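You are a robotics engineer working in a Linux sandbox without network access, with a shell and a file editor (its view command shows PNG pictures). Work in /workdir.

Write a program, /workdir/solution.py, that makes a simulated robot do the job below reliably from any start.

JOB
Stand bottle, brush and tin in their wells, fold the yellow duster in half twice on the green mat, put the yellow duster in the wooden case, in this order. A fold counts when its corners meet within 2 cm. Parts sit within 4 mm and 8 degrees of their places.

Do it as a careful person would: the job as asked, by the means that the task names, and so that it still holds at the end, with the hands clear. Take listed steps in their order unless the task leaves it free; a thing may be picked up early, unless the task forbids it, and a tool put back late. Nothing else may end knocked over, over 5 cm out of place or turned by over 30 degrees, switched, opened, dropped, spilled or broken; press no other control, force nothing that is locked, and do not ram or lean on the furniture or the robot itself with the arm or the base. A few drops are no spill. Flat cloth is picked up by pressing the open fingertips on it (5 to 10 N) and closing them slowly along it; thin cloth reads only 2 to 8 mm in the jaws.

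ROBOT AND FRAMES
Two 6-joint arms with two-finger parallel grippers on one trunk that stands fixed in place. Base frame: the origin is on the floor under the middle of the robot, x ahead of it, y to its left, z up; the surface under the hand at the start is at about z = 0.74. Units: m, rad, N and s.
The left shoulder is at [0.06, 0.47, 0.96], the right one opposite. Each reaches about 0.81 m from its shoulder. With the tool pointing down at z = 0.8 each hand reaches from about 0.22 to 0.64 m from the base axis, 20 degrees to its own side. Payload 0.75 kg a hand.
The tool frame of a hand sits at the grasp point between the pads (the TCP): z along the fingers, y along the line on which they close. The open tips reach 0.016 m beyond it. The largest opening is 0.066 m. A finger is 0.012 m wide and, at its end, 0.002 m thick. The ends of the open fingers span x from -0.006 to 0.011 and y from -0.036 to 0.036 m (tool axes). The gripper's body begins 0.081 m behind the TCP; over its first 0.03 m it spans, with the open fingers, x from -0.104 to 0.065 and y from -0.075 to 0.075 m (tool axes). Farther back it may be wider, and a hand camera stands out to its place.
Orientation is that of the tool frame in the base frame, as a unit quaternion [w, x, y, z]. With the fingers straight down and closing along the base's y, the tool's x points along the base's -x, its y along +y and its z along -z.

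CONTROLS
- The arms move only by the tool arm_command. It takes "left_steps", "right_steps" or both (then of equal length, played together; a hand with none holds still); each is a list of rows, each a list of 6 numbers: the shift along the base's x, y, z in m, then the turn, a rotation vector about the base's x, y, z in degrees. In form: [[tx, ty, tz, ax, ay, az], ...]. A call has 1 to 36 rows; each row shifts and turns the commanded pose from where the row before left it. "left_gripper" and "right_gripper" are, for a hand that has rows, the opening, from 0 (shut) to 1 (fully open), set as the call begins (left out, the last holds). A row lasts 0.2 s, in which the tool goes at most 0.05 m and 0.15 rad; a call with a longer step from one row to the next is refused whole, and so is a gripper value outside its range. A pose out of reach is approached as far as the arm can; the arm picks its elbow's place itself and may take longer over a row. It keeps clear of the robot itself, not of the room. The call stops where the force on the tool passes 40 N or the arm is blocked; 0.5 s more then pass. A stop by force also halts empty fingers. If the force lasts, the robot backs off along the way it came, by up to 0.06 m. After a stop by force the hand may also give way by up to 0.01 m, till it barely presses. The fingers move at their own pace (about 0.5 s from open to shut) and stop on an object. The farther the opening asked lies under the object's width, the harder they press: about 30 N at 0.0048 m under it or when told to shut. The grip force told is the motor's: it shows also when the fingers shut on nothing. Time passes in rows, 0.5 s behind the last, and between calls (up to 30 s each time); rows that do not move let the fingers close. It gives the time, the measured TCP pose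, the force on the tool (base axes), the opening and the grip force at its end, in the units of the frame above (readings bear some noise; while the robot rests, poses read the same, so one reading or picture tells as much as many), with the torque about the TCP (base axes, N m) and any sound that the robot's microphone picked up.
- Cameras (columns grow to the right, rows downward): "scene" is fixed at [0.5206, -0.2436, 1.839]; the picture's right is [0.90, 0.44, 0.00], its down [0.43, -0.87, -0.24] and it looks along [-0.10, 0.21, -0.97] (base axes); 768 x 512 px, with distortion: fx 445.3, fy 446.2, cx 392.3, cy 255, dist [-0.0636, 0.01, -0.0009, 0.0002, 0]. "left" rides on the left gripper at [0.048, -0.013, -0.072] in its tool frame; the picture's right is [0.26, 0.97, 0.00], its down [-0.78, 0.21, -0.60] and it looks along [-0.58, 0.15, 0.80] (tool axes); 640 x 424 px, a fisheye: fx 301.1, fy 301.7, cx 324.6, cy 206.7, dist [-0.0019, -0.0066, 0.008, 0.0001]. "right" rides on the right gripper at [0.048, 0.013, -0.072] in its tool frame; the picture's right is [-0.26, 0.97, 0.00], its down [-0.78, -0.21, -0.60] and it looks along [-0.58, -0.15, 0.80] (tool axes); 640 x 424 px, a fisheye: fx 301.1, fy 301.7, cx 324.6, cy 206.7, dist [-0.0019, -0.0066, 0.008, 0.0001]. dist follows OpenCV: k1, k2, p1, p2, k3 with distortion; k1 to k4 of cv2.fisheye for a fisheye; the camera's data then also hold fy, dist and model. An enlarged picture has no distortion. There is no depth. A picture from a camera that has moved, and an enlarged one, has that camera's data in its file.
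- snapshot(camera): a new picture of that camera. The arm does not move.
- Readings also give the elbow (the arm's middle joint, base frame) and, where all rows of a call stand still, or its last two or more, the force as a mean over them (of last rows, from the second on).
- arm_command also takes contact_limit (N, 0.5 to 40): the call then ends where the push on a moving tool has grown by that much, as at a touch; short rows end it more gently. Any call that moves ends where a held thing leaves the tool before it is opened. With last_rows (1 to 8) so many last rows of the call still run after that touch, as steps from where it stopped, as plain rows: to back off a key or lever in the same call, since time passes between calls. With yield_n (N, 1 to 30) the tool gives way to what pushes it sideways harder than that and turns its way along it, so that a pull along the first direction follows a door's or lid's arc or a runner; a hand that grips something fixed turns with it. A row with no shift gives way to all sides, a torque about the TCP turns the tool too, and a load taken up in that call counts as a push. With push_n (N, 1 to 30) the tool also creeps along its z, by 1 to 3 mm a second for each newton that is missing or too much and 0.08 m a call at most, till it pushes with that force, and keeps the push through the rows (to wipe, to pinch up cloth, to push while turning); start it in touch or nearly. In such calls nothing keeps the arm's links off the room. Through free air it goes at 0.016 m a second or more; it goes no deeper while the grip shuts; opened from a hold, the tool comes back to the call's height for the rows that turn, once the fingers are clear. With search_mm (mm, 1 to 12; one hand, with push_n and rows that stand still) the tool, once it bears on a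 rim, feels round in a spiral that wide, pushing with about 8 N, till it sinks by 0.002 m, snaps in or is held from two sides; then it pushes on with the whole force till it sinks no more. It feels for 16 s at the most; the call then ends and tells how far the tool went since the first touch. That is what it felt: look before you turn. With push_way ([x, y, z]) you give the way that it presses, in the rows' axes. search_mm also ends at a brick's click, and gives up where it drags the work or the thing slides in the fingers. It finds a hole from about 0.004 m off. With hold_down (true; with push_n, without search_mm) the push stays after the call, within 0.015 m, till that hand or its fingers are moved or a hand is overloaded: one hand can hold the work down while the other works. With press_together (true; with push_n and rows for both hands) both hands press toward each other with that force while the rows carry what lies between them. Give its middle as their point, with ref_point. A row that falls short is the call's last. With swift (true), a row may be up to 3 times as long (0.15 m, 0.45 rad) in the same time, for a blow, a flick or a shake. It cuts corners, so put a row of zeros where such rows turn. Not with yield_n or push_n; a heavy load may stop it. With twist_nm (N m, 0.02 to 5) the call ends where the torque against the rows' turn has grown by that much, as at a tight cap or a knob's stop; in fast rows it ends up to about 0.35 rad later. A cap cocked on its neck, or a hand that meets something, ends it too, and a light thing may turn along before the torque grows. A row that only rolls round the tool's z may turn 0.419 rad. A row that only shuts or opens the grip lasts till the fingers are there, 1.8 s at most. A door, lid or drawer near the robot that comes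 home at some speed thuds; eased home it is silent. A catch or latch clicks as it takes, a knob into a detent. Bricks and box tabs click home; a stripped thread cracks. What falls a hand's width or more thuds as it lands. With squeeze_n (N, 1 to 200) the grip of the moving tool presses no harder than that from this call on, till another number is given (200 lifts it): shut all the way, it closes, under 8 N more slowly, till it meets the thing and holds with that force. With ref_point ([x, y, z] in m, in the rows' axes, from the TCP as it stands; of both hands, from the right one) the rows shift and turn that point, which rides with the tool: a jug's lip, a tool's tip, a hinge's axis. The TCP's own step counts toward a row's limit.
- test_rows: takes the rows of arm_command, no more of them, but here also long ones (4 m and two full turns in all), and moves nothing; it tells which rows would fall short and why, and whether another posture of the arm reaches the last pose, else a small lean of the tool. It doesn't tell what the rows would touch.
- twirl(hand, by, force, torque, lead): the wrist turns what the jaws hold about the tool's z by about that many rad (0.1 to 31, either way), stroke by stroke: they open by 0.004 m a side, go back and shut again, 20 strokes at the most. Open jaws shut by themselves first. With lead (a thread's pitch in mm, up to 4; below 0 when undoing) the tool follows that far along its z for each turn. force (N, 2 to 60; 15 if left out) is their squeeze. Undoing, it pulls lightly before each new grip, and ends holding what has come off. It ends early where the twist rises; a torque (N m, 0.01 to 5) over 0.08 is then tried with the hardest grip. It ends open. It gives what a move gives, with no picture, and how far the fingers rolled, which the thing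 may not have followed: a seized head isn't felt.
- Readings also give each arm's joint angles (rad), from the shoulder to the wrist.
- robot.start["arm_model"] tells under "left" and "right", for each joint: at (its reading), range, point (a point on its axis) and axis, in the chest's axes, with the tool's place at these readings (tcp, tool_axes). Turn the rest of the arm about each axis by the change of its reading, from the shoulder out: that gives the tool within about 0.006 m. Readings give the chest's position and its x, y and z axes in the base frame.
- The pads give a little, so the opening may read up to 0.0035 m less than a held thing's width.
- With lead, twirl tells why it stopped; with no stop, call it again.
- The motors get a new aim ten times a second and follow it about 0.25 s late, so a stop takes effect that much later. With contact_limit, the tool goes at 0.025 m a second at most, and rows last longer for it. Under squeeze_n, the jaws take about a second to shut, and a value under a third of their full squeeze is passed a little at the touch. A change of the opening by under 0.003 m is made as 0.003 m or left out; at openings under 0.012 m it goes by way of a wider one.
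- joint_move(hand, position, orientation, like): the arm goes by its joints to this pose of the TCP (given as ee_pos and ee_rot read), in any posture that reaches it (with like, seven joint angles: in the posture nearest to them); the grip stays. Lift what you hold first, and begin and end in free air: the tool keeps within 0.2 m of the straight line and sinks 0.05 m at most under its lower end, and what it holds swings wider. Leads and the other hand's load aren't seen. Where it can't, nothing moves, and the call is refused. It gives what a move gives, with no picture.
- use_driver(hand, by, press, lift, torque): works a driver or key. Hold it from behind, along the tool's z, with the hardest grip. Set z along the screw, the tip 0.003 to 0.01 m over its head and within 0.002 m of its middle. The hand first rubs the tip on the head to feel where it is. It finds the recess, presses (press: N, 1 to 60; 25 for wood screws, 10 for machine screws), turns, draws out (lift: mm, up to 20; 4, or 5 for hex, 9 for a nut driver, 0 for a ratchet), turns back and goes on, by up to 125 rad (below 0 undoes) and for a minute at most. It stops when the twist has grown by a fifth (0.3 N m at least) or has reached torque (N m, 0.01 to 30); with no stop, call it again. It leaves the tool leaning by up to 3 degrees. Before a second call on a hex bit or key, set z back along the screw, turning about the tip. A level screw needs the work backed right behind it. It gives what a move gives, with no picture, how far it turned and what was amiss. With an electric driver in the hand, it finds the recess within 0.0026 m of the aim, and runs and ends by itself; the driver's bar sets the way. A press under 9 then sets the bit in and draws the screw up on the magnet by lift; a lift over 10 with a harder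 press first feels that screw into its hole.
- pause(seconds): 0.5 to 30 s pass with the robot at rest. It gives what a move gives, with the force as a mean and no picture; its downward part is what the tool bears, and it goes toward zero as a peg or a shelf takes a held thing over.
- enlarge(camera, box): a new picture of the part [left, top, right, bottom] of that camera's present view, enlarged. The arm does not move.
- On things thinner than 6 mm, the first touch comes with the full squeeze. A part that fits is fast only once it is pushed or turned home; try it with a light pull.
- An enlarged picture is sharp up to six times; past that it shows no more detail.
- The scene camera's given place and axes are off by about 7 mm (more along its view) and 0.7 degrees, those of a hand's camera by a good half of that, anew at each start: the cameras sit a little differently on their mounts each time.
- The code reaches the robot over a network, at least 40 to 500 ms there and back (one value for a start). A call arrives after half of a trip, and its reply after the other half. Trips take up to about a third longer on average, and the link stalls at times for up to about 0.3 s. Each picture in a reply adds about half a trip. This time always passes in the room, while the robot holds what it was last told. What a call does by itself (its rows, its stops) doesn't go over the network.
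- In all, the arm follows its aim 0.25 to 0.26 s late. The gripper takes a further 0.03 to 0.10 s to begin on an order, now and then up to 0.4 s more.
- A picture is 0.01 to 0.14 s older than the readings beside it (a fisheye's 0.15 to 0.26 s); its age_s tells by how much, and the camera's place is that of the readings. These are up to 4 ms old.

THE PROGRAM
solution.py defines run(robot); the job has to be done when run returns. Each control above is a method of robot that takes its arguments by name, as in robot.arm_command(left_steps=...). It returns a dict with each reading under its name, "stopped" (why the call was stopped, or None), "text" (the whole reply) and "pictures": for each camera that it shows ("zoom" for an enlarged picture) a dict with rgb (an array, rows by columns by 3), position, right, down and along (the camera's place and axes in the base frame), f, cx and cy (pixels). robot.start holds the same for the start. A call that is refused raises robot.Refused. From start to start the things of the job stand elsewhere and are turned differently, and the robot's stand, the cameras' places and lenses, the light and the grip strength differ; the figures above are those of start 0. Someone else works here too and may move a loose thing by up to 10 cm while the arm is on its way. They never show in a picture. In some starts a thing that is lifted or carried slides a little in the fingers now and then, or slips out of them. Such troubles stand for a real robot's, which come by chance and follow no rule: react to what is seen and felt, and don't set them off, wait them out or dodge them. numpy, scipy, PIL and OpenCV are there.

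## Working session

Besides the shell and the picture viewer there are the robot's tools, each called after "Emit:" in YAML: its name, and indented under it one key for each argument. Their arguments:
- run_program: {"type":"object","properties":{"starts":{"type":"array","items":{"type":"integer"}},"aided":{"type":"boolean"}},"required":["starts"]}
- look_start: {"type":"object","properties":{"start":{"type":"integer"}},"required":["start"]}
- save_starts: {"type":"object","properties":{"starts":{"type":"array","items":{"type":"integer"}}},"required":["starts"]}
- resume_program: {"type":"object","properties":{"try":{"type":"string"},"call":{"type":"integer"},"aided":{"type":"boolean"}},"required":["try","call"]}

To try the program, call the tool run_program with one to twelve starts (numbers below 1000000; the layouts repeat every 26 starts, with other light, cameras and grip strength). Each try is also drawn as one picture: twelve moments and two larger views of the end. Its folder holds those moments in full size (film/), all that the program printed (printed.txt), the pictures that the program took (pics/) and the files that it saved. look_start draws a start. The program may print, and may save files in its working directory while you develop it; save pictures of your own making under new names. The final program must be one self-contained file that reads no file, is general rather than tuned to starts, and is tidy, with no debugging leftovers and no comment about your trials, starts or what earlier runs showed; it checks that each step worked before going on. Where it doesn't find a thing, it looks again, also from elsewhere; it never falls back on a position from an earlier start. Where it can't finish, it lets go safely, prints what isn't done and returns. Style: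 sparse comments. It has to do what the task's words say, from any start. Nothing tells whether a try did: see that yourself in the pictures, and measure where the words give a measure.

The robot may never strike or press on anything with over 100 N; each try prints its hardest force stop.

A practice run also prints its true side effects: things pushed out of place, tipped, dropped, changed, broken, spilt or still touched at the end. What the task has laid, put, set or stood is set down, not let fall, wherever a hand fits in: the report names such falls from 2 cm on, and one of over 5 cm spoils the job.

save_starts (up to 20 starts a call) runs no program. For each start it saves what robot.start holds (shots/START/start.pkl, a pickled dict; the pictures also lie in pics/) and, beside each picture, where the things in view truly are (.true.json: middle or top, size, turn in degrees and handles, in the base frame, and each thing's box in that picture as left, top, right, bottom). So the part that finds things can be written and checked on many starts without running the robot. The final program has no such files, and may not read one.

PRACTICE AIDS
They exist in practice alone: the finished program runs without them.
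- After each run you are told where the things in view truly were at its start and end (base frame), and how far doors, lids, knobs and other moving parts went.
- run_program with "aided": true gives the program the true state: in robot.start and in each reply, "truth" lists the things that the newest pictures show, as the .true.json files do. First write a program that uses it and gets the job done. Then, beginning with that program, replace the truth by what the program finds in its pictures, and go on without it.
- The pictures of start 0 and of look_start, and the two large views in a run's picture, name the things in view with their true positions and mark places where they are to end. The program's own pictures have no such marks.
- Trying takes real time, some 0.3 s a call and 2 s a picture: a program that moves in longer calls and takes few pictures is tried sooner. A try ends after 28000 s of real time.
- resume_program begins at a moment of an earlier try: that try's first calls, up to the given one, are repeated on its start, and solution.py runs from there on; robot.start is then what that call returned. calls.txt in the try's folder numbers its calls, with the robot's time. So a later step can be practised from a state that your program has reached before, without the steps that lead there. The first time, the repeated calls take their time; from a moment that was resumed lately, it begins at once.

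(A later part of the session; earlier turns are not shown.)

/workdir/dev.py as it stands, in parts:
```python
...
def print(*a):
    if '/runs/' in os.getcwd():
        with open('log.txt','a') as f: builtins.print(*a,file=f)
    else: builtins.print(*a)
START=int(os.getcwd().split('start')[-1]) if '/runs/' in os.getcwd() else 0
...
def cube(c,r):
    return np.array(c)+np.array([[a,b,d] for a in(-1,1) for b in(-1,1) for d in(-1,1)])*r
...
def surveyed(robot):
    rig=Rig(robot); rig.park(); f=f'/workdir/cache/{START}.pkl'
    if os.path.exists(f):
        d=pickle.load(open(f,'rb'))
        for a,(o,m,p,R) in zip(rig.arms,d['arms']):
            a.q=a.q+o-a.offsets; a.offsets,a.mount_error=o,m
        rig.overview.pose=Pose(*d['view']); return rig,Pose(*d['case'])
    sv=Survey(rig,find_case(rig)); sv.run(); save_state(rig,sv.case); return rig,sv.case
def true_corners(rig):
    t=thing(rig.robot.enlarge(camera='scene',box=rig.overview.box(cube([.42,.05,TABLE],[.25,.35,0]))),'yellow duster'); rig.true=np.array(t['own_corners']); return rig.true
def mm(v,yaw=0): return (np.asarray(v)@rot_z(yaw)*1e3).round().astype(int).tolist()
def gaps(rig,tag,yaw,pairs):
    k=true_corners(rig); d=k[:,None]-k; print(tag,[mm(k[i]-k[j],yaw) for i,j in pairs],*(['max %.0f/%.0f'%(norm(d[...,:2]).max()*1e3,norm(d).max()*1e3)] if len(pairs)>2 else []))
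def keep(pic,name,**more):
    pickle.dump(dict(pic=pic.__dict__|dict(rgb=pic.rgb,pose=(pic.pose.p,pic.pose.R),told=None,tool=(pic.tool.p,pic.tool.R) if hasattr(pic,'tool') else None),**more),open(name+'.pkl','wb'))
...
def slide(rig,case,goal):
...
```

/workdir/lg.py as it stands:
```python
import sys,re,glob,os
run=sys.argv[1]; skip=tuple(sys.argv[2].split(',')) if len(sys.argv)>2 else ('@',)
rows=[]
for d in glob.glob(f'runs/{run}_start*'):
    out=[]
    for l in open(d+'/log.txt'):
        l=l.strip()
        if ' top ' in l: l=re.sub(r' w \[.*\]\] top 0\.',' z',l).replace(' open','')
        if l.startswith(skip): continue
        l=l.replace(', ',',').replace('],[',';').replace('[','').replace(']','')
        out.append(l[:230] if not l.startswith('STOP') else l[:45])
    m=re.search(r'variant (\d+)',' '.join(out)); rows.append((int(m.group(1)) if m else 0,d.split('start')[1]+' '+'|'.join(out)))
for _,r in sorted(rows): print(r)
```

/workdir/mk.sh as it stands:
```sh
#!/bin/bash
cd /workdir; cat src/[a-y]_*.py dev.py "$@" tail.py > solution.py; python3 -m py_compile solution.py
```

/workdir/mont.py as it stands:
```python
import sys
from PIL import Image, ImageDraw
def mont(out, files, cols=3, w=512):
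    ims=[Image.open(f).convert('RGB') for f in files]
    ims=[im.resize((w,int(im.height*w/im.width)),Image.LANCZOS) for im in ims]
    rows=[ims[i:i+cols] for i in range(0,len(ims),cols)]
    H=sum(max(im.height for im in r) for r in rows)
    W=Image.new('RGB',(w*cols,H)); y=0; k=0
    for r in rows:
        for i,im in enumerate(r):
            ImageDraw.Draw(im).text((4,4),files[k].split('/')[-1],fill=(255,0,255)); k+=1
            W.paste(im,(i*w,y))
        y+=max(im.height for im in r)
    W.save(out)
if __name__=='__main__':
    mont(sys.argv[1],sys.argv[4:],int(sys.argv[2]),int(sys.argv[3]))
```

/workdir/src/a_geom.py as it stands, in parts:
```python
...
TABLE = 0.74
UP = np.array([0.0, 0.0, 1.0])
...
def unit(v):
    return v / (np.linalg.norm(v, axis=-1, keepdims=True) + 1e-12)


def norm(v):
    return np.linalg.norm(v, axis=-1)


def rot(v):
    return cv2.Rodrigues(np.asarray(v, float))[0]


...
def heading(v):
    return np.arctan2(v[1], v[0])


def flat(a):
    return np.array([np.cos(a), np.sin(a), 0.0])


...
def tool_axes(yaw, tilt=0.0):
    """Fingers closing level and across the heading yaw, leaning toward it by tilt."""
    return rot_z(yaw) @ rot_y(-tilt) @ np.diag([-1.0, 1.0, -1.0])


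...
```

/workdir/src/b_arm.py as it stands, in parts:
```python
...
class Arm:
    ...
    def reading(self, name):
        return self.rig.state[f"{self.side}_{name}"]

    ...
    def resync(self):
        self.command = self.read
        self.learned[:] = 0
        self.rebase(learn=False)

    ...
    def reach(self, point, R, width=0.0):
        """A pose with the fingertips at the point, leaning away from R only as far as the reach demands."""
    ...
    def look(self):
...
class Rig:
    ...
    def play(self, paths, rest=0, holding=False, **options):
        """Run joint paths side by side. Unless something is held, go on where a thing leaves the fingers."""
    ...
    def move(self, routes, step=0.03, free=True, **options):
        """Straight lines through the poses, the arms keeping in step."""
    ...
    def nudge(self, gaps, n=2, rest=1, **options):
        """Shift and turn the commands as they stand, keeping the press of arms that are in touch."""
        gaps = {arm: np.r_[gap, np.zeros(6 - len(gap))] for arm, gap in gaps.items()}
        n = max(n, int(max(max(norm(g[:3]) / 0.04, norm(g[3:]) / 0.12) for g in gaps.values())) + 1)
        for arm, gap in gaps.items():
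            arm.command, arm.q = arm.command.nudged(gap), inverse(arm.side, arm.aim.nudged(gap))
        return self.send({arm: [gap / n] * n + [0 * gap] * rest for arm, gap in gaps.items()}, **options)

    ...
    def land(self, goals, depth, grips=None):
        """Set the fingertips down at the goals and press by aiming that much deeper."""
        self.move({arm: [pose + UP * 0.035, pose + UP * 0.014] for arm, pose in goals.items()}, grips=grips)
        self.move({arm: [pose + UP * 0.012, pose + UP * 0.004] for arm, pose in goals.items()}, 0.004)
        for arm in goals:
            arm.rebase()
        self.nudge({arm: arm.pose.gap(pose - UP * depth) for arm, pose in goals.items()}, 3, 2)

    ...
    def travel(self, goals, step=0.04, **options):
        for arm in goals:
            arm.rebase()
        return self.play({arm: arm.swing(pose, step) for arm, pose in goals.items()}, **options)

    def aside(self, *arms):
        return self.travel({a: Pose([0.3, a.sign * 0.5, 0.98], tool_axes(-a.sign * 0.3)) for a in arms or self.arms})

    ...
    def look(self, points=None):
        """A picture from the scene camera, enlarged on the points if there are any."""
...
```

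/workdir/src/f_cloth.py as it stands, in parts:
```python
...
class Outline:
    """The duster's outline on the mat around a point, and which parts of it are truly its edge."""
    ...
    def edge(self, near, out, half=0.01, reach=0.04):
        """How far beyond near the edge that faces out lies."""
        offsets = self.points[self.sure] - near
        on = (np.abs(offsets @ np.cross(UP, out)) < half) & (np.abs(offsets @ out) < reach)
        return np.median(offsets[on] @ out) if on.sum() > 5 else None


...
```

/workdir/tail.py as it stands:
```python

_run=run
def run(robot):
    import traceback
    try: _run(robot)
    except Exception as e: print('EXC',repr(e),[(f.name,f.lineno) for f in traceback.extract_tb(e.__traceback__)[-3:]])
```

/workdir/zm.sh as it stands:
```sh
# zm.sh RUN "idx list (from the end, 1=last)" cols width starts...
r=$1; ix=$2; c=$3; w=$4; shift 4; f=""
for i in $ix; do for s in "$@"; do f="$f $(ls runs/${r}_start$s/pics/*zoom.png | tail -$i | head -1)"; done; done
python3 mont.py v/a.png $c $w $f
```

Emit:
run_program:
  starts: [2,8,10,3,13,22,28,34,36,29,39,48]
  aided: true

```text
start 2: the program ran to its end; ended at 157 s after 88 calls; force stops 0; side effects: none; picture: runs/037_start2/film.png
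truly, at the start (base frame, m): fluid bottle middle [0.62, 0.411, 0.782], turned -1.0 degrees; record brush middle [0.516, 0.405, 0.759], turned -2.0 degrees; putty tin middle [0.314, 0.382, 0.757], turned -145.0 degrees; yellow duster middle [0.555, -0.097, 0.74], its own corners [[0.384, 0.004, 0.741], [0.474, -0.271, 0.741], [0.717, -0.196, 0.741], [0.627, 0.078, 0.743]], 100% lying open; green mat top [0.435, 0.07, 0.74], turned 90.0 degrees; wooden case top [0.496, 0.21, 0.745], turned -90.0 degrees
truly, at the end (base frame, m): fluid bottle middle [0.62, 0.411, 0.782], turned -1.0 degrees; record brush middle [0.462, 0.5, 0.759], turned 0.0 degrees; putty tin middle [0.27, 0.399, 0.757], turned -90.0 degrees; yellow duster middle [0.37, 0.398, 0.751], its own corners [[0.442, 0.315, 0.746], [0.421, 0.328, 0.746], [0.422, 0.341, 0.746], [0.406, 0.321, 0.748]], 28% lying open; green mat top [0.435, 0.07, 0.74], turned 90.0 degrees; wooden case top [0.391, 0.379, 0.745], turned -90.0 degrees; switch spacer middle [0.475, -0.568, 0.807], turned -90.0 degrees; switch spacer middle [0.475, -0.568, 0.783], turned -90.0 degrees; green wafer middle [0.475, -0.6, 0.795], turned -90.0 degrees; switch spacer middle [0.475, -0.632, 0.807], turned -90.0 degrees; selector base middle [0.475, -0.6, 0.8], turned -90.0 degrees; scrap tray middle [0.49, -0.4, 0.752], turned -90.0 degrees; new wafer middle [0.45, -0.795, 0.765], turned -90.0 degrees; burnt wafer middle [0.61, -0.61, 0.743], turned -98.0 degrees; wooden case middle [0.42, 0.38, 0.755], turned -90.0 degrees; scale plate middle [0.545, -0.795, 0.764], turned -90.0 degrees

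start 8: the program ran to its end; ended at 25 s after 12 calls; force stops 0; side effects: none; picture: runs/037_start8/film.png
truly, at the start (base frame, m): fluid bottle middle [0.702, 0.256, 0.782], turned 22.0 degrees; record brush middle [0.578, 0.409, 0.759], turned -168.0 degrees; putty tin middle [0.467, 0.426, 0.757], turned 88.0 degrees; yellow duster middle [0.501, -0.119, 0.74], its own corners [[0.337, -0.006, 0.741], [0.408, -0.287, 0.741], [0.655, -0.23, 0.741], [0.584, 0.051, 0.743]], 100% lying open; green mat top [0.435, 0.07, 0.74], turned 90.0 degrees; wooden case top [0.496, 0.21, 0.745], turned -90.0 degrees; wooden case middle [0.525, 0.21, 0.755], turned -90.0 degrees
truly, at the end (base frame, m): fluid bottle middle [0.702, 0.256, 0.782], turned 22.0 degrees; record brush middle [0.537, 0.488, 0.759], turned 178.0 degrees; putty tin middle [0.449, 0.495, 0.757], turned 24.0 degrees; yellow duster middle [0.501, -0.119, 0.74], its own corners [[0.337, -0.006, 0.741], [0.408, -0.287, 0.741], [0.655, -0.23, 0.741], [0.584, 0.051, 0.743]], 100% lying open; green mat top [0.435, 0.07, 0.74], turned 90.0 degrees; wooden case top [0.391, 0.372, 0.745], turned -92.0 degrees; scrap tray middle [0.49, -0.4, 0.752], turned -90.0 degrees; selector base middle [0.475, -0.6, 0.8], turned -90.0 degrees; wooden case middle [0.42, 0.371, 0.755], turned -92.0 degrees

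start 10: the program ran to its end; ended at 164 s after 87 calls; force stops 0; side effects: none; picture: runs/037_start10/film.png
truly, at the start (base frame, m): fluid bottle middle [0.644, 0.43, 0.782], turned 54.0 degrees; record brush middle [0.479, 0.422, 0.759], turned 15.0 degrees; putty tin middle [0.575, 0.385, 0.757], turned -39.0 degrees; yellow duster middle [0.55, -0.104, 0.74], its own corners [[0.44, 0.063, 0.741], [0.401, -0.224, 0.741], [0.651, -0.264, 0.741], [0.691, 0.022, 0.743]], 100% lying open; green mat top [0.435, 0.07, 0.74], turned 90.0 degrees; wooden case top [0.496, 0.21, 0.745], turned -90.0 degrees; wooden case middle [0.525, 0.21, 0.755], turned -90.0 degrees
truly, at the end (base frame, m): fluid bottle middle [0.644, 0.43, 0.782], turned 54.0 degrees; record brush middle [0.447, 0.487, 0.759], turned -2.0 degrees; putty tin middle [0.547, 0.489, 0.757], turned -145.0 degrees; yellow duster middle [0.372, 0.388, 0.753], its own corners [[0.417, 0.311, 0.756], [0.42, 0.317, 0.746], [0.411, 0.301, 0.746], [0.415, 0.327, 0.752]], 25% lying open; green mat top [0.435, 0.07, 0.74], turned 90.0 degrees; wooden case top [0.391, 0.368, 0.745], turned -92.0 degrees; switch spacer middle [0.475, -0.568, 0.807], turned -90.0 degrees; switch spacer middle [0.475, -0.568, 0.783], turned -90.0 degrees; green wafer middle [0.475, -0.6, 0.795], turned -90.0 degrees; switch spacer middle [0.475, -0.632, 0.807], turned -90.0 degrees; selector base middle [0.475, -0.6, 0.8], turned -90.0 degrees; scrap tray middle [0.49, -0.4, 0.752], turned -90.0 degrees; new wafer middle [0.45, -0.795, 0.765], turned -90.0 degrees; burnt wafer middle [0.61, -0.61, 0.743], turned -98.0 degrees; wooden case middle [0.42, 0.368, 0.755], turned -92.0 degrees;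 scale plate middle [0.545, -0.795, 0.764], turned -90.0 degrees

start 3: the program ran to its end; ended at 166 s after 86 calls; force stops 0; side effects: none; picture: runs/037_start3/film.png
truly, at the start (base frame, m): fluid bottle middle [0.598, 0.371, 0.782], turned 158.0 degrees; record brush middle [0.685, 0.352, 0.759], turned 141.0 degrees; putty tin middle [0.308, 0.308, 0.757], turned 151.0 degrees; yellow duster middle [0.498, -0.175, 0.74], its own corners [[0.372, -0.02, 0.741], [0.362, -0.309, 0.741], [0.615, -0.323, 0.741], [0.625, -0.035, 0.743]], 100% lying open; green mat top [0.435, 0.02, 0.74], turned 90.0 degrees; wooden case top [0.496, 0.16, 0.745], turned -90.0 degrees
truly, at the end (base frame, m): fluid bottle middle [0.588, 0.432, 0.782], turned 81.0 degrees; record brush middle [0.685, 0.352, 0.759], turned 141.0 degrees; putty tin middle [0.269, 0.328, 0.757], turned -152.0 degrees; yellow duster middle [0.377, 0.385, 0.753], its own corners [[0.434, 0.313, 0.753], [0.417, 0.303, 0.747], [0.426, 0.301, 0.746], [0.401, 0.34, 0.753]], 26% lying open; green mat top [0.435, 0.02, 0.74], turned 90.0 degrees; wooden case top [0.39, 0.374, 0.745], turned -90.0 degrees; switch spacer middle [0.475, -0.618, 0.807], turned -90.0 degrees; switch spacer middle [0.475, -0.618, 0.783], turned -90.0 degrees; green wafer middle [0.475, -0.65, 0.795], turned -90.0 degrees; scrap tray middle [0.49, -0.45, 0.752], turned -90.0 degrees; switch spacer middle [0.475, -0.682, 0.807], turned -90.0 degrees; selector base middle [0.475, -0.65, 0.8], turned -90.0 degrees; wooden case middle [0.419, 0.374, 0.755], turned -90.0 degrees; burnt wafer middle [0.61, -0.66, 0.743], turned -98.0 degrees; new wafer middle [0.45, -0.845, 0.765], turned -90.0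 degrees

start 13: the program ran to its end; ended at 191 s after 82 calls; force stops 0; side effects: none; picture: runs/037_start13/film.png
truly, at the start (base frame, m): fluid bottle middle [0.661, 0.303, 0.782], turned -94.0 degrees; record brush middle [0.467, 0.367, 0.759], turned -27.0 degrees; putty tin middle [0.346, 0.286, 0.757], turned -169.0 degrees; yellow duster middle [0.499, -0.167, 0.74], its own corners [[0.367, -0.018, 0.741], [0.369, -0.307, 0.741], [0.622, -0.31, 0.741], [0.62, -0.021, 0.743]], 100% lying open; green mat top [0.435, 0.02, 0.74], turned 90.0 degrees; wooden case top [0.496, 0.16, 0.745], turned -90.0 degrees; wooden case middle [0.525, 0.16, 0.755], turned -90.0 degrees
truly, at the end (base frame, m): fluid bottle middle [0.661, 0.303, 0.782], turned -94.0 degrees; record brush middle [0.405, 0.514, 0.759], turned -24.0 degrees; putty tin middle [0.269, 0.325, 0.757], turned -48.0 degrees; yellow duster middle [0.356, 0.39, 0.752], its own corners [[0.415, 0.327, 0.759], [0.425, 0.309, 0.748], [0.429, 0.304, 0.746], [0.295, 0.355, 0.767]], 27% lying open; green mat top [0.435, 0.02, 0.74], turned 90.0 degrees; wooden case top [0.39, 0.374, 0.745], turned -90.0 degrees; switch spacer middle [0.475, -0.618, 0.807], turned -90.0 degrees; switch spacer middle [0.475, -0.618, 0.783], turned -90.0 degrees; green wafer middle [0.475, -0.65, 0.795], turned -90.0 degrees; scrap tray middle [0.49, -0.45, 0.752], turned -90.0 degrees; switch spacer middle [0.475, -0.682, 0.807], turned -90.0 degrees; selector base middle [0.475, -0.65, 0.8], turned -90.0 degrees; wooden case middle [0.419, 0.374, 0.755], turned -90.0 degrees; burnt wafer middle [0.61, -0.66, 0.743], turned -98.0 degrees; new wafer middle [0.45, -0.845, 0.765], turned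 -90.0 degrees

start 22: the program ran to its end; ended at 142 s after 81 calls; force stops 0; side effects: none; picture: runs/037_start22/film.png
truly, at the start (base frame, m): fluid bottle middle [0.701, 0.239, 0.782], turned -169.0 degrees; record brush middle [0.372, 0.361, 0.759], turned 133.0 degrees; putty tin middle [0.455, 0.34, 0.757], turned 44.0 degrees; yellow duster middle [0.549, -0.145, 0.74], its own corners [[0.435, 0.018, 0.741], [0.403, -0.27, 0.741], [0.655, -0.303, 0.741], [0.686, -0.015, 0.743]], 100% lying open; green mat top [0.435, 0.02, 0.74], turned 90.0 degrees; wooden case top [0.496, 0.16, 0.745], turned -90.0 degrees; wooden case middle [0.525, 0.16, 0.755], turned -90.0 degrees
truly, at the end (base frame, m): fluid bottle middle [0.701, 0.239, 0.782], turned -169.0 degrees; record brush middle [0.309, 0.521, 0.759], turned 127.0 degrees; putty tin middle [0.424, 0.499, 0.757], turned -79.0 degrees; yellow duster middle [0.377, 0.395, 0.755], its own corners [[0.451, 0.359, 0.76], [0.469, 0.339, 0.747], [0.485, 0.34, 0.746], [0.331, 0.334, 0.762]], 29% lying open; green mat top [0.435, 0.02, 0.74], turned 90.0 degrees; wooden case top [0.394, 0.374, 0.745], turned -91.0 degrees; switch spacer middle [0.475, -0.618, 0.807], turned -90.0 degrees; switch spacer middle [0.475, -0.618, 0.783], turned -90.0 degrees; green wafer middle [0.475, -0.65, 0.795], turned -90.0 degrees; switch spacer middle [0.475, -0.682, 0.807], turned -90.0 degrees; scrap tray middle [0.49, -0.45, 0.752], turned -90.0 degrees; selector base middle [0.475, -0.65, 0.8], turned -90.0 degrees; burnt wafer middle [0.61, -0.66, 0.743], turned -98.0 degrees; wooden case middle [0.423, 0.374, 0.755], turned -91.0 degrees; new wafer middle [0.45, -0.845, 0.765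], turned -90.0 degrees

start 28: the program ran to its end; ended at 145 s after 88 calls; force stops 0; side effects: none; picture: runs/037_start28/film.png
truly, at the start (base frame, m): fluid bottle middle [0.62, 0.411, 0.782], turned -1.0 degrees; record brush middle [0.516, 0.405, 0.759], turned -2.0 degrees; putty tin middle [0.314, 0.382, 0.757], turned -145.0 degrees; yellow duster middle [0.555, -0.097, 0.74], its own corners [[0.384, 0.004, 0.741], [0.474, -0.27, 0.741], [0.717, -0.196, 0.741], [0.627, 0.078, 0.743]], 100% lying open; green mat top [0.435, 0.07, 0.74], turned 90.0 degrees; wooden case top [0.496, 0.21, 0.745], turned -90.0 degrees; wooden case middle [0.525, 0.21, 0.755], turned -90.0 degrees
truly, at the end (base frame, m): fluid bottle middle [0.62, 0.411, 0.782], turned -1.0 degrees; record brush middle [0.465, 0.498, 0.759], turned -1.0 degrees; putty tin middle [0.267, 0.405, 0.757], turned -73.0 degrees; yellow duster middle [0.373, 0.397, 0.751], its own corners [[0.44, 0.311, 0.75], [0.415, 0.335, 0.746], [0.423, 0.335, 0.746], [0.4, 0.33, 0.757]], 28% lying open; green mat top [0.435, 0.07, 0.74], turned 90.0 degrees; wooden case top [0.388, 0.379, 0.745], turned -91.0 degrees; switch spacer middle [0.475, -0.568, 0.807], turned -90.0 degrees; switch spacer middle [0.475, -0.568, 0.783], turned -90.0 degrees; green wafer middle [0.475, -0.6, 0.795], turned -90.0 degrees; switch spacer middle [0.475, -0.632, 0.807], turned -90.0 degrees; selector base middle [0.475, -0.6, 0.8], turned -90.0 degrees; scrap tray middle [0.49, -0.4, 0.752], turned -90.0 degrees; new wafer middle [0.45, -0.795, 0.765], turned -90.0 degrees; burnt wafer middle [0.61, -0.61, 0.743], turned -98.0 degrees; wooden case middle [0.417, 0.379, 0.755],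 turned -91.0 degrees; scale plate middle [0.545, -0.795, 0.764], turned -90.0 degrees

start 34: the program ran to its end; ended at 25 s after 12 calls; force stops 0; side effects: none; picture: runs/037_start34/film.png
truly, at the start (base frame, m): fluid bottle middle [0.702, 0.256, 0.782], turned 22.0 degrees; record brush middle [0.578, 0.409, 0.759], turned -168.0 degrees; putty tin middle [0.467, 0.426, 0.757], turned 88.0 degrees; yellow duster middle [0.501, -0.119, 0.74], its own corners [[0.337, -0.006, 0.741], [0.408, -0.287, 0.741], [0.655, -0.23, 0.741], [0.584, 0.051, 0.743]], 100% lying open; green mat top [0.435, 0.07, 0.74], turned 90.0 degrees; wooden case top [0.496, 0.21, 0.745], turned -90.0 degrees; wooden case middle [0.525, 0.21, 0.755], turned -90.0 degrees
truly, at the end (base frame, m): fluid bottle middle [0.702, 0.256, 0.782], turned 22.0 degrees; record brush middle [0.535, 0.49, 0.759], turned 178.0 degrees; putty tin middle [0.449, 0.498, 0.757], turned 25.0 degrees; yellow duster middle [0.501, -0.119, 0.74], its own corners [[0.337, -0.006, 0.741], [0.408, -0.287, 0.741], [0.655, -0.23, 0.741], [0.584, 0.051, 0.743]], 100% lying open; green mat top [0.435, 0.07, 0.74], turned 90.0 degrees; wooden case top [0.392, 0.374, 0.745], turned -92.0 degrees; scrap tray middle [0.49, -0.4, 0.752], turned -90.0 degrees; selector base middle [0.475, -0.6, 0.8], turned -90.0 degrees; wooden case middle [0.421, 0.373, 0.755], turned -92.0 degrees

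start 36: the program ran to its end; ended at 172 s after 88 calls; force stops 0; side effects: none; picture: runs/037_start36/film.png
truly, at the start (base frame, m): fluid bottle middle [0.644, 0.43, 0.782], turned 54.0 degrees; record brush middle [0.479, 0.422, 0.759], turned 15.0 degrees; putty tin middle [0.575, 0.385, 0.757], turned -39.0 degrees; yellow duster middle [0.55, -0.104, 0.74], its own corners [[0.44, 0.063, 0.741], [0.401, -0.224, 0.741], [0.651, -0.264, 0.741], [0.691, 0.022, 0.743]], 100% lying open; green mat top [0.435, 0.07, 0.74], turned 90.0 degrees; wooden case top [0.496, 0.21, 0.745], turned -90.0 degrees; wooden case middle [0.525, 0.21, 0.755], turned -90.0 degrees
truly, at the end (base frame, m): fluid bottle middle [0.644, 0.43, 0.782], turned 54.0 degrees; record brush middle [0.447, 0.488, 0.759], turned -1.0 degrees; putty tin middle [0.547, 0.491, 0.757], turned -153.0 degrees; yellow duster middle [0.373, 0.392, 0.751], its own corners [[0.433, 0.319, 0.757], [0.43, 0.319, 0.746], [0.42, 0.314, 0.746], [0.414, 0.339, 0.754]], 25% lying open; green mat top [0.435, 0.07, 0.74], turned 90.0 degrees; wooden case top [0.391, 0.37, 0.745], turned -91.0 degrees; switch spacer middle [0.475, -0.568, 0.807], turned -90.0 degrees; switch spacer middle [0.475, -0.568, 0.783], turned -90.0 degrees; green wafer middle [0.475, -0.6, 0.795], turned -90.0 degrees; selector base middle [0.475, -0.6, 0.8], turned -90.0 degrees; scrap tray middle [0.49, -0.4, 0.752], turned -90.0 degrees; new wafer middle [0.45, -0.795, 0.765], turned -90.0 degrees; burnt wafer middle [0.61, -0.61, 0.743], turned -98.0 degrees; wooden case middle [0.42, 0.369, 0.755], turned -91.0 degrees

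start 29: the program ran to its end; ended at 152 s after 84 calls; force stops 0; side effects: none; picture: runs/037_start29/film.png
truly, at the start (base frame, m): fluid bottle middle [0.598, 0.371, 0.782], turned 158.0 degrees; record brush middle [0.685, 0.352, 0.759], turned 141.0 degrees; putty tin middle [0.308, 0.308, 0.757], turned 151.0 degrees; yellow duster middle [0.498, -0.175, 0.74], its own corners [[0.372, -0.02, 0.741], [0.362, -0.309, 0.741], [0.615, -0.323, 0.741], [0.625, -0.035, 0.743]], 100% lying open; green mat top [0.435, 0.02, 0.74], turned 90.0 degrees; wooden case top [0.496, 0.16, 0.745], turned -90.0 degrees
truly, at the end (base frame, m): fluid bottle middle [0.589, 0.425, 0.782], turned 86.0 degrees; record brush middle [0.685, 0.352, 0.759], turned 141.0 degrees; putty tin middle [0.264, 0.33, 0.757], turned -141.0 degrees; yellow duster middle [0.384, 0.398, 0.751], its own corners [[0.454, 0.337, 0.763], [0.474, 0.331, 0.747], [0.456, 0.321, 0.746], [0.302, 0.339, 0.746]], 33% lying open; green mat top [0.435, 0.02, 0.74], turned 90.0 degrees; wooden case top [0.385, 0.375, 0.745], turned -90.0 degrees; switch spacer middle [0.475, -0.618, 0.807], turned -90.0 degrees; switch spacer middle [0.475, -0.618, 0.783], turned -90.0 degrees; green wafer middle [0.475, -0.65, 0.795], turned -90.0 degrees; switch spacer middle [0.475, -0.682, 0.807], turned -90.0 degrees; scrap tray middle [0.49, -0.45, 0.752], turned -90.0 degrees; selector base middle [0.475, -0.65, 0.8], turned -90.0 degrees; wooden case middle [0.414, 0.375, 0.755], turned -90.0 degrees; burnt wafer middle [0.61, -0.66, 0.743], turned -98.0 degrees; new wafer middle [0.45, -0.845, 0.765], turned -90.0 degrees

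start 39: the program ran to its end; ended at 147 s after 86 calls; force stops 1, the hardest at 40 N; side effects: none; picture: runs/037_start39/film.png
truly, at the start (base frame, m): fluid bottle middle [0.661, 0.303, 0.782], turned -94.0 degrees; record brush middle [0.467, 0.367, 0.759], turned -27.0 degrees; putty tin middle [0.346, 0.286, 0.757], turned -169.0 degrees; yellow duster middle [0.499, -0.167, 0.74], its own corners [[0.367, -0.018, 0.741], [0.369, -0.307, 0.741], [0.622, -0.31, 0.741], [0.62, -0.021, 0.743]], 100% lying open; green mat top [0.435, 0.02, 0.74], turned 90.0 degrees; wooden case top [0.496, 0.16, 0.745], turned -90.0 degrees; wooden case middle [0.525, 0.16, 0.755], turned -90.0 degrees
truly, at the end (base frame, m): fluid bottle middle [0.661, 0.303, 0.782], turned -94.0 degrees; record brush middle [0.404, 0.514, 0.759], turned -23.0 degrees; putty tin middle [0.269, 0.322, 0.757], turned -57.0 degrees; yellow duster middle [0.369, 0.407, 0.751], its own corners [[0.429, 0.377, 0.755], [0.44, 0.344, 0.756], [0.436, 0.317, 0.746], [0.327, 0.35, 0.746]], 30% lying open; green mat top [0.435, 0.02, 0.74], turned 90.0 degrees; wooden case top [0.39, 0.375, 0.745], turned -90.0 degrees; switch spacer middle [0.475, -0.618, 0.807], turned -90.0 degrees; switch spacer middle [0.475, -0.618, 0.783], turned -90.0 degrees; green wafer middle [0.475, -0.65, 0.795], turned -90.0 degrees; switch spacer middle [0.475, -0.682, 0.807], turned -90.0 degrees; scrap tray middle [0.49, -0.45, 0.752], turned -90.0 degrees; selector base middle [0.475, -0.65, 0.8], turned -90.0 degrees; wooden case middle [0.419, 0.375, 0.755], turned -90.0 degrees; burnt wafer middle [0.61, -0.66, 0.743], turned -98.0 degrees; new wafer middle [0.45, -0.845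, 0.765], turned -90.0 degrees

start 48: the program ran to its end; ended at 149 s after 86 calls; force stops 0; side effects: none; picture: runs/037_start48/film.png
truly, at the start (base frame, m): fluid bottle middle [0.701, 0.239, 0.782], turned -169.0 degrees; record brush middle [0.372, 0.361, 0.759], turned 133.0 degrees; putty tin middle [0.455, 0.34, 0.757], turned 44.0 degrees; yellow duster middle [0.549, -0.145, 0.74], its own corners [[0.435, 0.018, 0.741], [0.403, -0.27, 0.741], [0.655, -0.303, 0.741], [0.686, -0.015, 0.743]], 100% lying open; green mat top [0.435, 0.02, 0.74], turned 90.0 degrees; wooden case top [0.496, 0.16, 0.745], turned -90.0 degrees; wooden case middle [0.525, 0.16, 0.755], turned -90.0 degrees
truly, at the end (base frame, m): fluid bottle middle [0.701, 0.239, 0.782], turned -169.0 degrees; record brush middle [0.313, 0.522, 0.759], turned 112.0 degrees; putty tin middle [0.426, 0.497, 0.757], turned -89.0 degrees; yellow duster middle [0.381, 0.387, 0.753], its own corners [[0.453, 0.313, 0.757], [0.427, 0.315, 0.747], [0.428, 0.314, 0.746], [0.418, 0.313, 0.76]], 24% lying open; green mat top [0.435, 0.02, 0.74], turned 90.0 degrees; wooden case top [0.389, 0.373, 0.745], turned -91.0 degrees; switch spacer middle [0.475, -0.618, 0.807], turned -90.0 degrees; switch spacer middle [0.475, -0.618, 0.783], turned -90.0 degrees; green wafer middle [0.475, -0.65, 0.795], turned -90.0 degrees; scrap tray middle [0.49, -0.45, 0.752], turned -90.0 degrees; switch spacer middle [0.475, -0.682, 0.807], turned -90.0 degrees; selector base middle [0.475, -0.65, 0.8], turned -90.0 degrees; wooden case middle [0.418, 0.372, 0.755], turned -91.0 degrees; burnt wafer middle [0.61, -0.66, 0.743], turned -98.0 degrees; new wafer middle [0.45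, -0.845, 0.765], turned -90.0 degrees
```

```bash
cd /workdir && python3 lg.py 037 "below,scoop"; bash zm.sh 037 "5 1" 6 260 2 8 10 3 13 22 28 34 36 29 39 48
```

```text
2 variant 0|span 291 253|255|tips 16,-7,7;14,11,3 0.0027,0.0015|h1 6,3,5;8,3,4|e1 10,4,2;-3,8,3|G True -1,-12 -6,-8|servo 3 1 -19,19,19|held -22,12,36;-20,11,36;-1,-18,0 max 37/51|e2 9,-10,31;-11,-13,15;-1,-18,0 max 21/34|sw 17,-20,20;-10,-19,10;-1,-18,0 max 26/33|up 20,-24,0;-15,-22,4;-2,-17,0 max 35/35|CASE 24,-23,0;-13,-22,2;1,-13,0 max 36/37
8 variant 1|EXC Trouble('a corner of the duster is not where it was seen') ('run',1109),('first_fold',937),('take_hem',924)
10 variant 2|span 292 254|234|tips 15,-18,3;16,17,6 0.0022,0.0016|h1 3,-8,6;10,7,7|e1 3,-6,3;9,7,3|G True 3,11 -3,6|servo 1 -1 -26,18,18|held -30,25,36;-29,25,37;-1,2,1 max 39/53|e2 -8,5,24;-14,10,18;-1,4,1 max 17/26|sw -9,-12,0;-9,-10,2;-1,4,1 max 18/18|up -7,-8,3;-11,-1,6;-1,6,1 max 15/15|CASE 4,11,10;0,26,6;7,17,0 max 26/27
3 variant 3|span 293 260|250|tips 16,-7,7;20,8,14 0.0013,0.002|h1 5,1,14;17,3,15|e1 6,7,4;-8,18,2|G True -6,-7 -15,-8|servo 2 1 -20,16,18|held -34,18,39;-37,20,36;-17,-19,1 max 44/56|e2 -13,-23,11;-47,11,5;-19,-19,0 max 48/49|sw -12,-33,3;-43,-14,6;-20,-22,0 max 45/45|up -7,-19,4;-47,2,6;-18,-22,0 max 47/47|CASE 6,13,7;-31,35,7;-9,1,1 max 46/47
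13 variant 4|span 290 254|241|tips 16,-11,5;16,14,7 0.0017,0.0021|h1 3,1,11;10,3,14|e1 -1,3,8;-2,8,2|G True -2,-1 -9,-6|servo 0 None -46,27,20|held -50,26,44;-210,-19,-1;-9,-6,1 max 211/211|e2 -49,21,35;-210,-21,-1;-9,-6,1 max 211/211|sw -32,17,25;-210,-21,0;-10,-10,1 max 211/211|up -30,10,20;-190,12,0;-12,-10,0 max 190/190|CASE -17,21,13;-140,30,21;-5,4,2 max 143/145
22 variant 5|span 290 256|225|tips 15,-17,5;18,17,8 0.0019,0.0015|h1 8,-11,15;11,9,13|e1 4,-9,15;7,6,1|G True 0,-2 -6,6|servo 0 None -50,23,20|held -40,16,27;-255,-18,7;-6,6,1 max 256/256|e2 -34,13,4;-255,-16,9;-6,6,1 max 256/256|sw -34,13,4;-255,-16,9;-6,6,1 max 256/256|up -21,29,1;-232,32,0;-9,4,1 max 234/234|CASE -36,14,14;-151,-29,16;-16,-3,1 max 154/155
28 variant 6|span 290 254|249|tips 15,-8,8;21,12,9 0.0018,0.0018|h1 3,4,13;14,4,11|e1 -7,-12,1;5,2,3|G True 0,-5 -8,-6|servo 3 1 -24,22,18|held -24,17,38;-24,19,34;-9,-10,0 max 33/49|e2 -11,1,30;-40,2,12;-9,-10,0 max 40/41|sw 13,-35,17;-14,-26,11;-9,-10,1 max 37/41|up 18,-33,12;-19,-17,9;-10,-10,1 max 40/40|CASE 20,-21,4;-22,-8,11;-8,-1,0 max 44/45
34 variant 7|EXC Trouble('a corner of the duster is not where it was seen') ('run',1109),('first_fold',937),('take_hem',924)
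36 variant 8|span 292 255|233|tips 15,-18,5;18,18,6 0.0016,0.0023|h1 5,-7,7;9,5,0|e1 3,-4,3;10,6,2|G True 1,9 -1,8|servo 2 1 -21,16,19|held -22,19,37;-22,20,36;13,2,0 max 39/53|e2 -5,15,32;-27,22,14;11,4,0 max 42/45|sw 8,2,21;-18,7,13;11,4,0 max 29/32|up 9,-1,16;-19,13,9;12,4,0 max 33/34|CASE 12,7,11;-10,24,8;9,6,0 max 28/28
29 variant 9|span 293 260|251|tips 15,-8,7;15,8,7 0.0007,0.002|h1 7,-2,18;6,-4,14|e1 -19,-25,3;4,-7,2|G True 7,6 15,5|servo 0 None -33,35,21|held -27,39,41;-198,-3,0;15,5,1 max 214/214|e2 -4,10,26;-198,-3,0;15,5,1 max 214/214|sw -3,4,18;-198,-3,0;15,5,1 max 214/214|up -2,11,10;-184,39,0;18,6,0 max 205/205|CASE -4,16,17;-155,-5,0;16,13,1 max 172/172
39 variant 10|STOP row 1 (right hand): the force on the too|span 289 257|235|tips 17,-10,6;18,12,12 0.0019,0.0006|h1 4,1,5;13,7,16|e1 8,1,2;4,14,11|G True 2,4 -14,4|servo 0 None -51,23,22|held -52,26,39;-211,-24,-1;-14,4,11 max 213/213|e2 -54,14,32;-211,-24,0;-14,4,11 max 213/213|sw -54,14,32;-211,-24,0;-14,4,11 max 213/213|up -31,30,11;-194,19,0;-2,24,11 max 195/195|CASE -16,58,9;-113,16,0;0,27,10 max 114/114
48 variant 11|span 291 252|230|tips 17,-17,4;14,19,6 0.002,0.0022|h1 3,-3,2;6,11,15|e1 -2,-4,5;-2,10,2|G True -2,-3 -9,-4|servo 2 -1 0,16,26|held -16,21,45;-25,3,33;-5,-9,0 max 33/56|e2 6,5,33;-23,-4,23;-5,-9,0 max 31/38|sw 10,-2,27;-20,-14,17;-5,-9,0 max 32/34|up 15,-5,18;-24,-11,9;-6,-7,0 max 39/40|CASE 25,3,11;-10,-2,14;-1,1,1 max 35/35
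```

View /workdir/v/a.png

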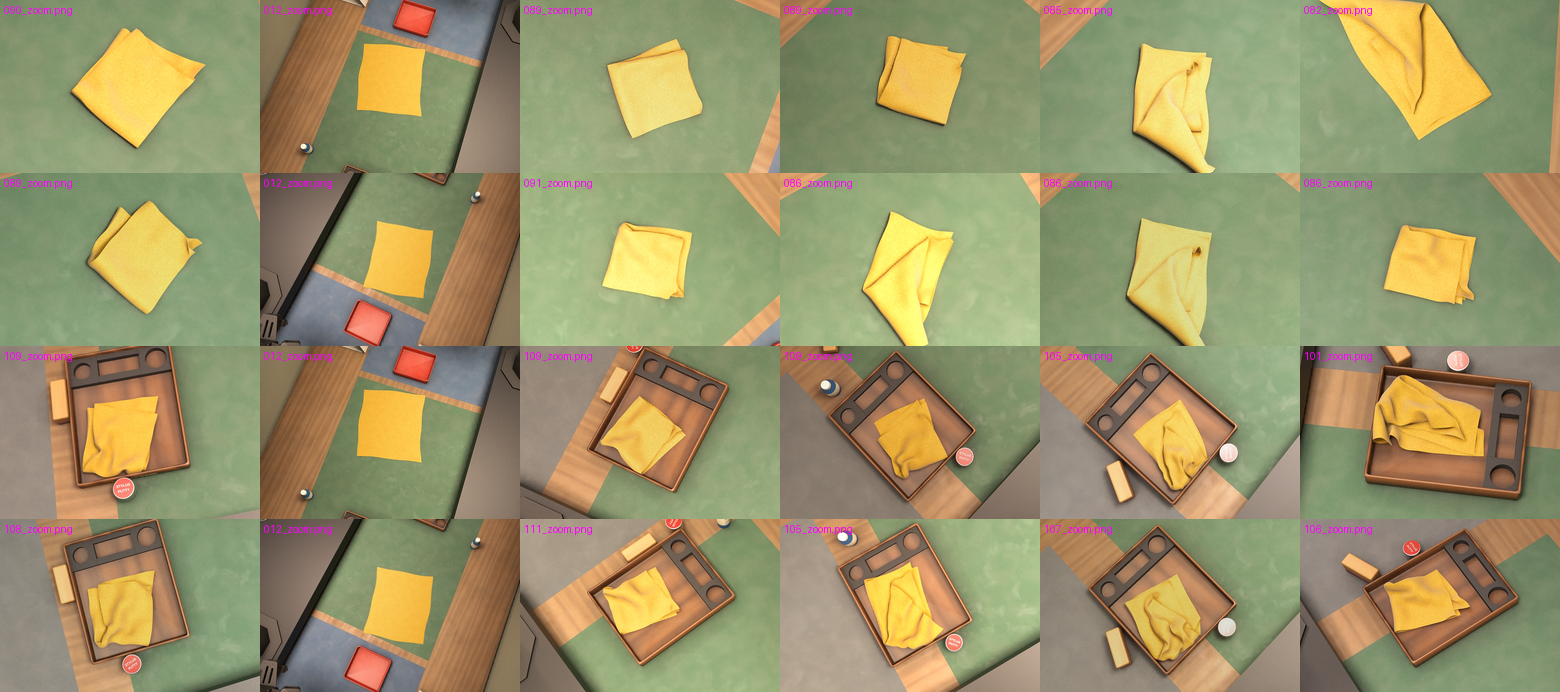

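```bash
cd /workdir && cat > r1.py <<'EOF'
def ridge_pose(a,m,across,half,tilt,lean=0,lead=None,width=0):
    """across: unit vector from the right hand to the left one"""
    p=m+across*a.sign*half; R=tool_axes(heading(-across*a.sign),tilt)
    if lean: R=rot(np.cross(UP,lead)*lean)@R
    return a.reach(p,R,width)
def ridge_take(rig,arms,m,across,half,tilt,op,depth):
    G={a:ridge_pose(a,m+UP*.002,across,half,tilt,width=op) for a in arms}
    rig.travel({a:P+UP*.08+across*a.sign*.04 for a,P in G.items()},grips={a:op for a in arms}); f0=[a.reading('force')[2] for a in arms]
    rig.land(G,depth); F=[round(a.reading('force')[2]-f) for a,f in zip(arms,f0)]; e=[mm(a.tip-m-across*a.sign*half,heading(across)) for a in arms]
    for _ in range(3):
        rig.nudge({a:np.zeros(3) for a in arms},7,0,grips={a:0 for a in arms},squeeze_n=30)
        if max(a.width for a in arms)<.014: break
    for a in arms: a.resync(); keep(a.look(),'take%s%d'%(a.side,half>.1))
    print('take F',F,e,[round(a.width*1e3,1) for a in arms])
def ridge_lay(rig,arms,m,across,half,tilt,drop,end,across2,lead,lean,pull=.02):
    go=lambda pts,step,**k: rig.move({a:[ridge_pose(a,p,c,half,tilt,l,lead) for p,c,l in pts] for a in arms},step,**k)
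    go([(m+UP*.02,across,0)],.008,free=False); go([(m+UP*(drop+.025),across,0)],.015); 
    o=end-lead*(drop+pull); k=true_corners(rig); print('hang',((k[:,2]-TABLE)*1e3).round().astype(int).tolist())
    go([((m+o)/2+UP*(drop+.025),unit(across+across2),0),(o-lead*.03+UP*(drop+.025),across2,0)],.02,rest=4)
    go([(o+lead*x+UP*z,across2,lean*l) for x,z,l in [(0,drop,0),(.035,drop-.02,.1),(drop*.55+pull,drop*.55,.5),(drop*.85+pull,drop*.25,.9),(drop+pull,.012,1)]],.015)
    rig.play({a:[a.q]*3 for a in arms},grips={a:.018 for a in arms})
    rig.move({a:[a.aim+across2*a.sign*.035+UP*.004,a.aim+across2*a.sign*.05+UP*.06] for a in arms},.01,False); rig.aside()
EOF
cat > e29.py <<'EOF'
ALL=[(0,3),(1,3),(2,3)]
def run(robot):
    rig,case=surveyed(robot); L,R=rig.arms
    V=[2,8,10,28,34,36,60,86,112,138,3,13].index(START); print('variant',V)
    op1=[.04,.025][V%2]; op2=[.066,.045,.03][V%3]; depth=[.004,.006][V//6]; solo=V in(4,9)
    slide(rig,case,np.array([.44,.4,TABLE])); rig.aside()
    k=true_corners(rig)*[1,1,0]+UP*TABLE; A,B,C,D=k; across=unit(A+D-B-C); m=k.mean(0); half=norm(A+D-B-C)/4-.014
    ridge_take(rig,rig.arms,m,across,half,.25,op1,depth)
    v=flat(np.radians(125)); s=np.cross(v,UP); end=np.array([.35,.02,TABLE])
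    ridge_lay(rig,rig.arms,m,across,half-.003,.25,.1265-op1/2,end,s,v,.5)
    gaps(rig,'e1',heading(s),[(0,3),(1,2)]); o=Outline(rig.look(cube(end-v*.06,[.17,.17,0])),end-v*.06,.22)
    k=rig.true*[1,1,0]+UP*TABLE; A,B,C,D=k; s=unit(A+D-B-C); v=np.cross(UP,s); M=k.mean(0); w=o.edge(M+v*.12,v); print('width',w and round(120+w*1e3))
    if max(norm(A-D),norm(B-C))>.04: return
    w+=.12; m=M+v*w/2; half=w/2-.014; arms=[L] if solo else rig.arms
    if solo: half=0
    ridge_take(rig,arms,m,v,half,.2 if solo else .6,op2,depth)
    v2=flat(np.radians(110)); lead=np.cross(UP,v2); end=np.array([.36,-.03,TABLE])
    ridge_lay(rig,arms,m,v,half,.2 if solo else .6,.1445-op2/2,end,v2,lead,.4)
    gaps(rig,'e2',heading(-lead),ALL); rig.look(cube(end-lead*.06,[.12,.12,0]))
EOF
./mk.sh r1.py e29.py
```

```text
(no output)
```

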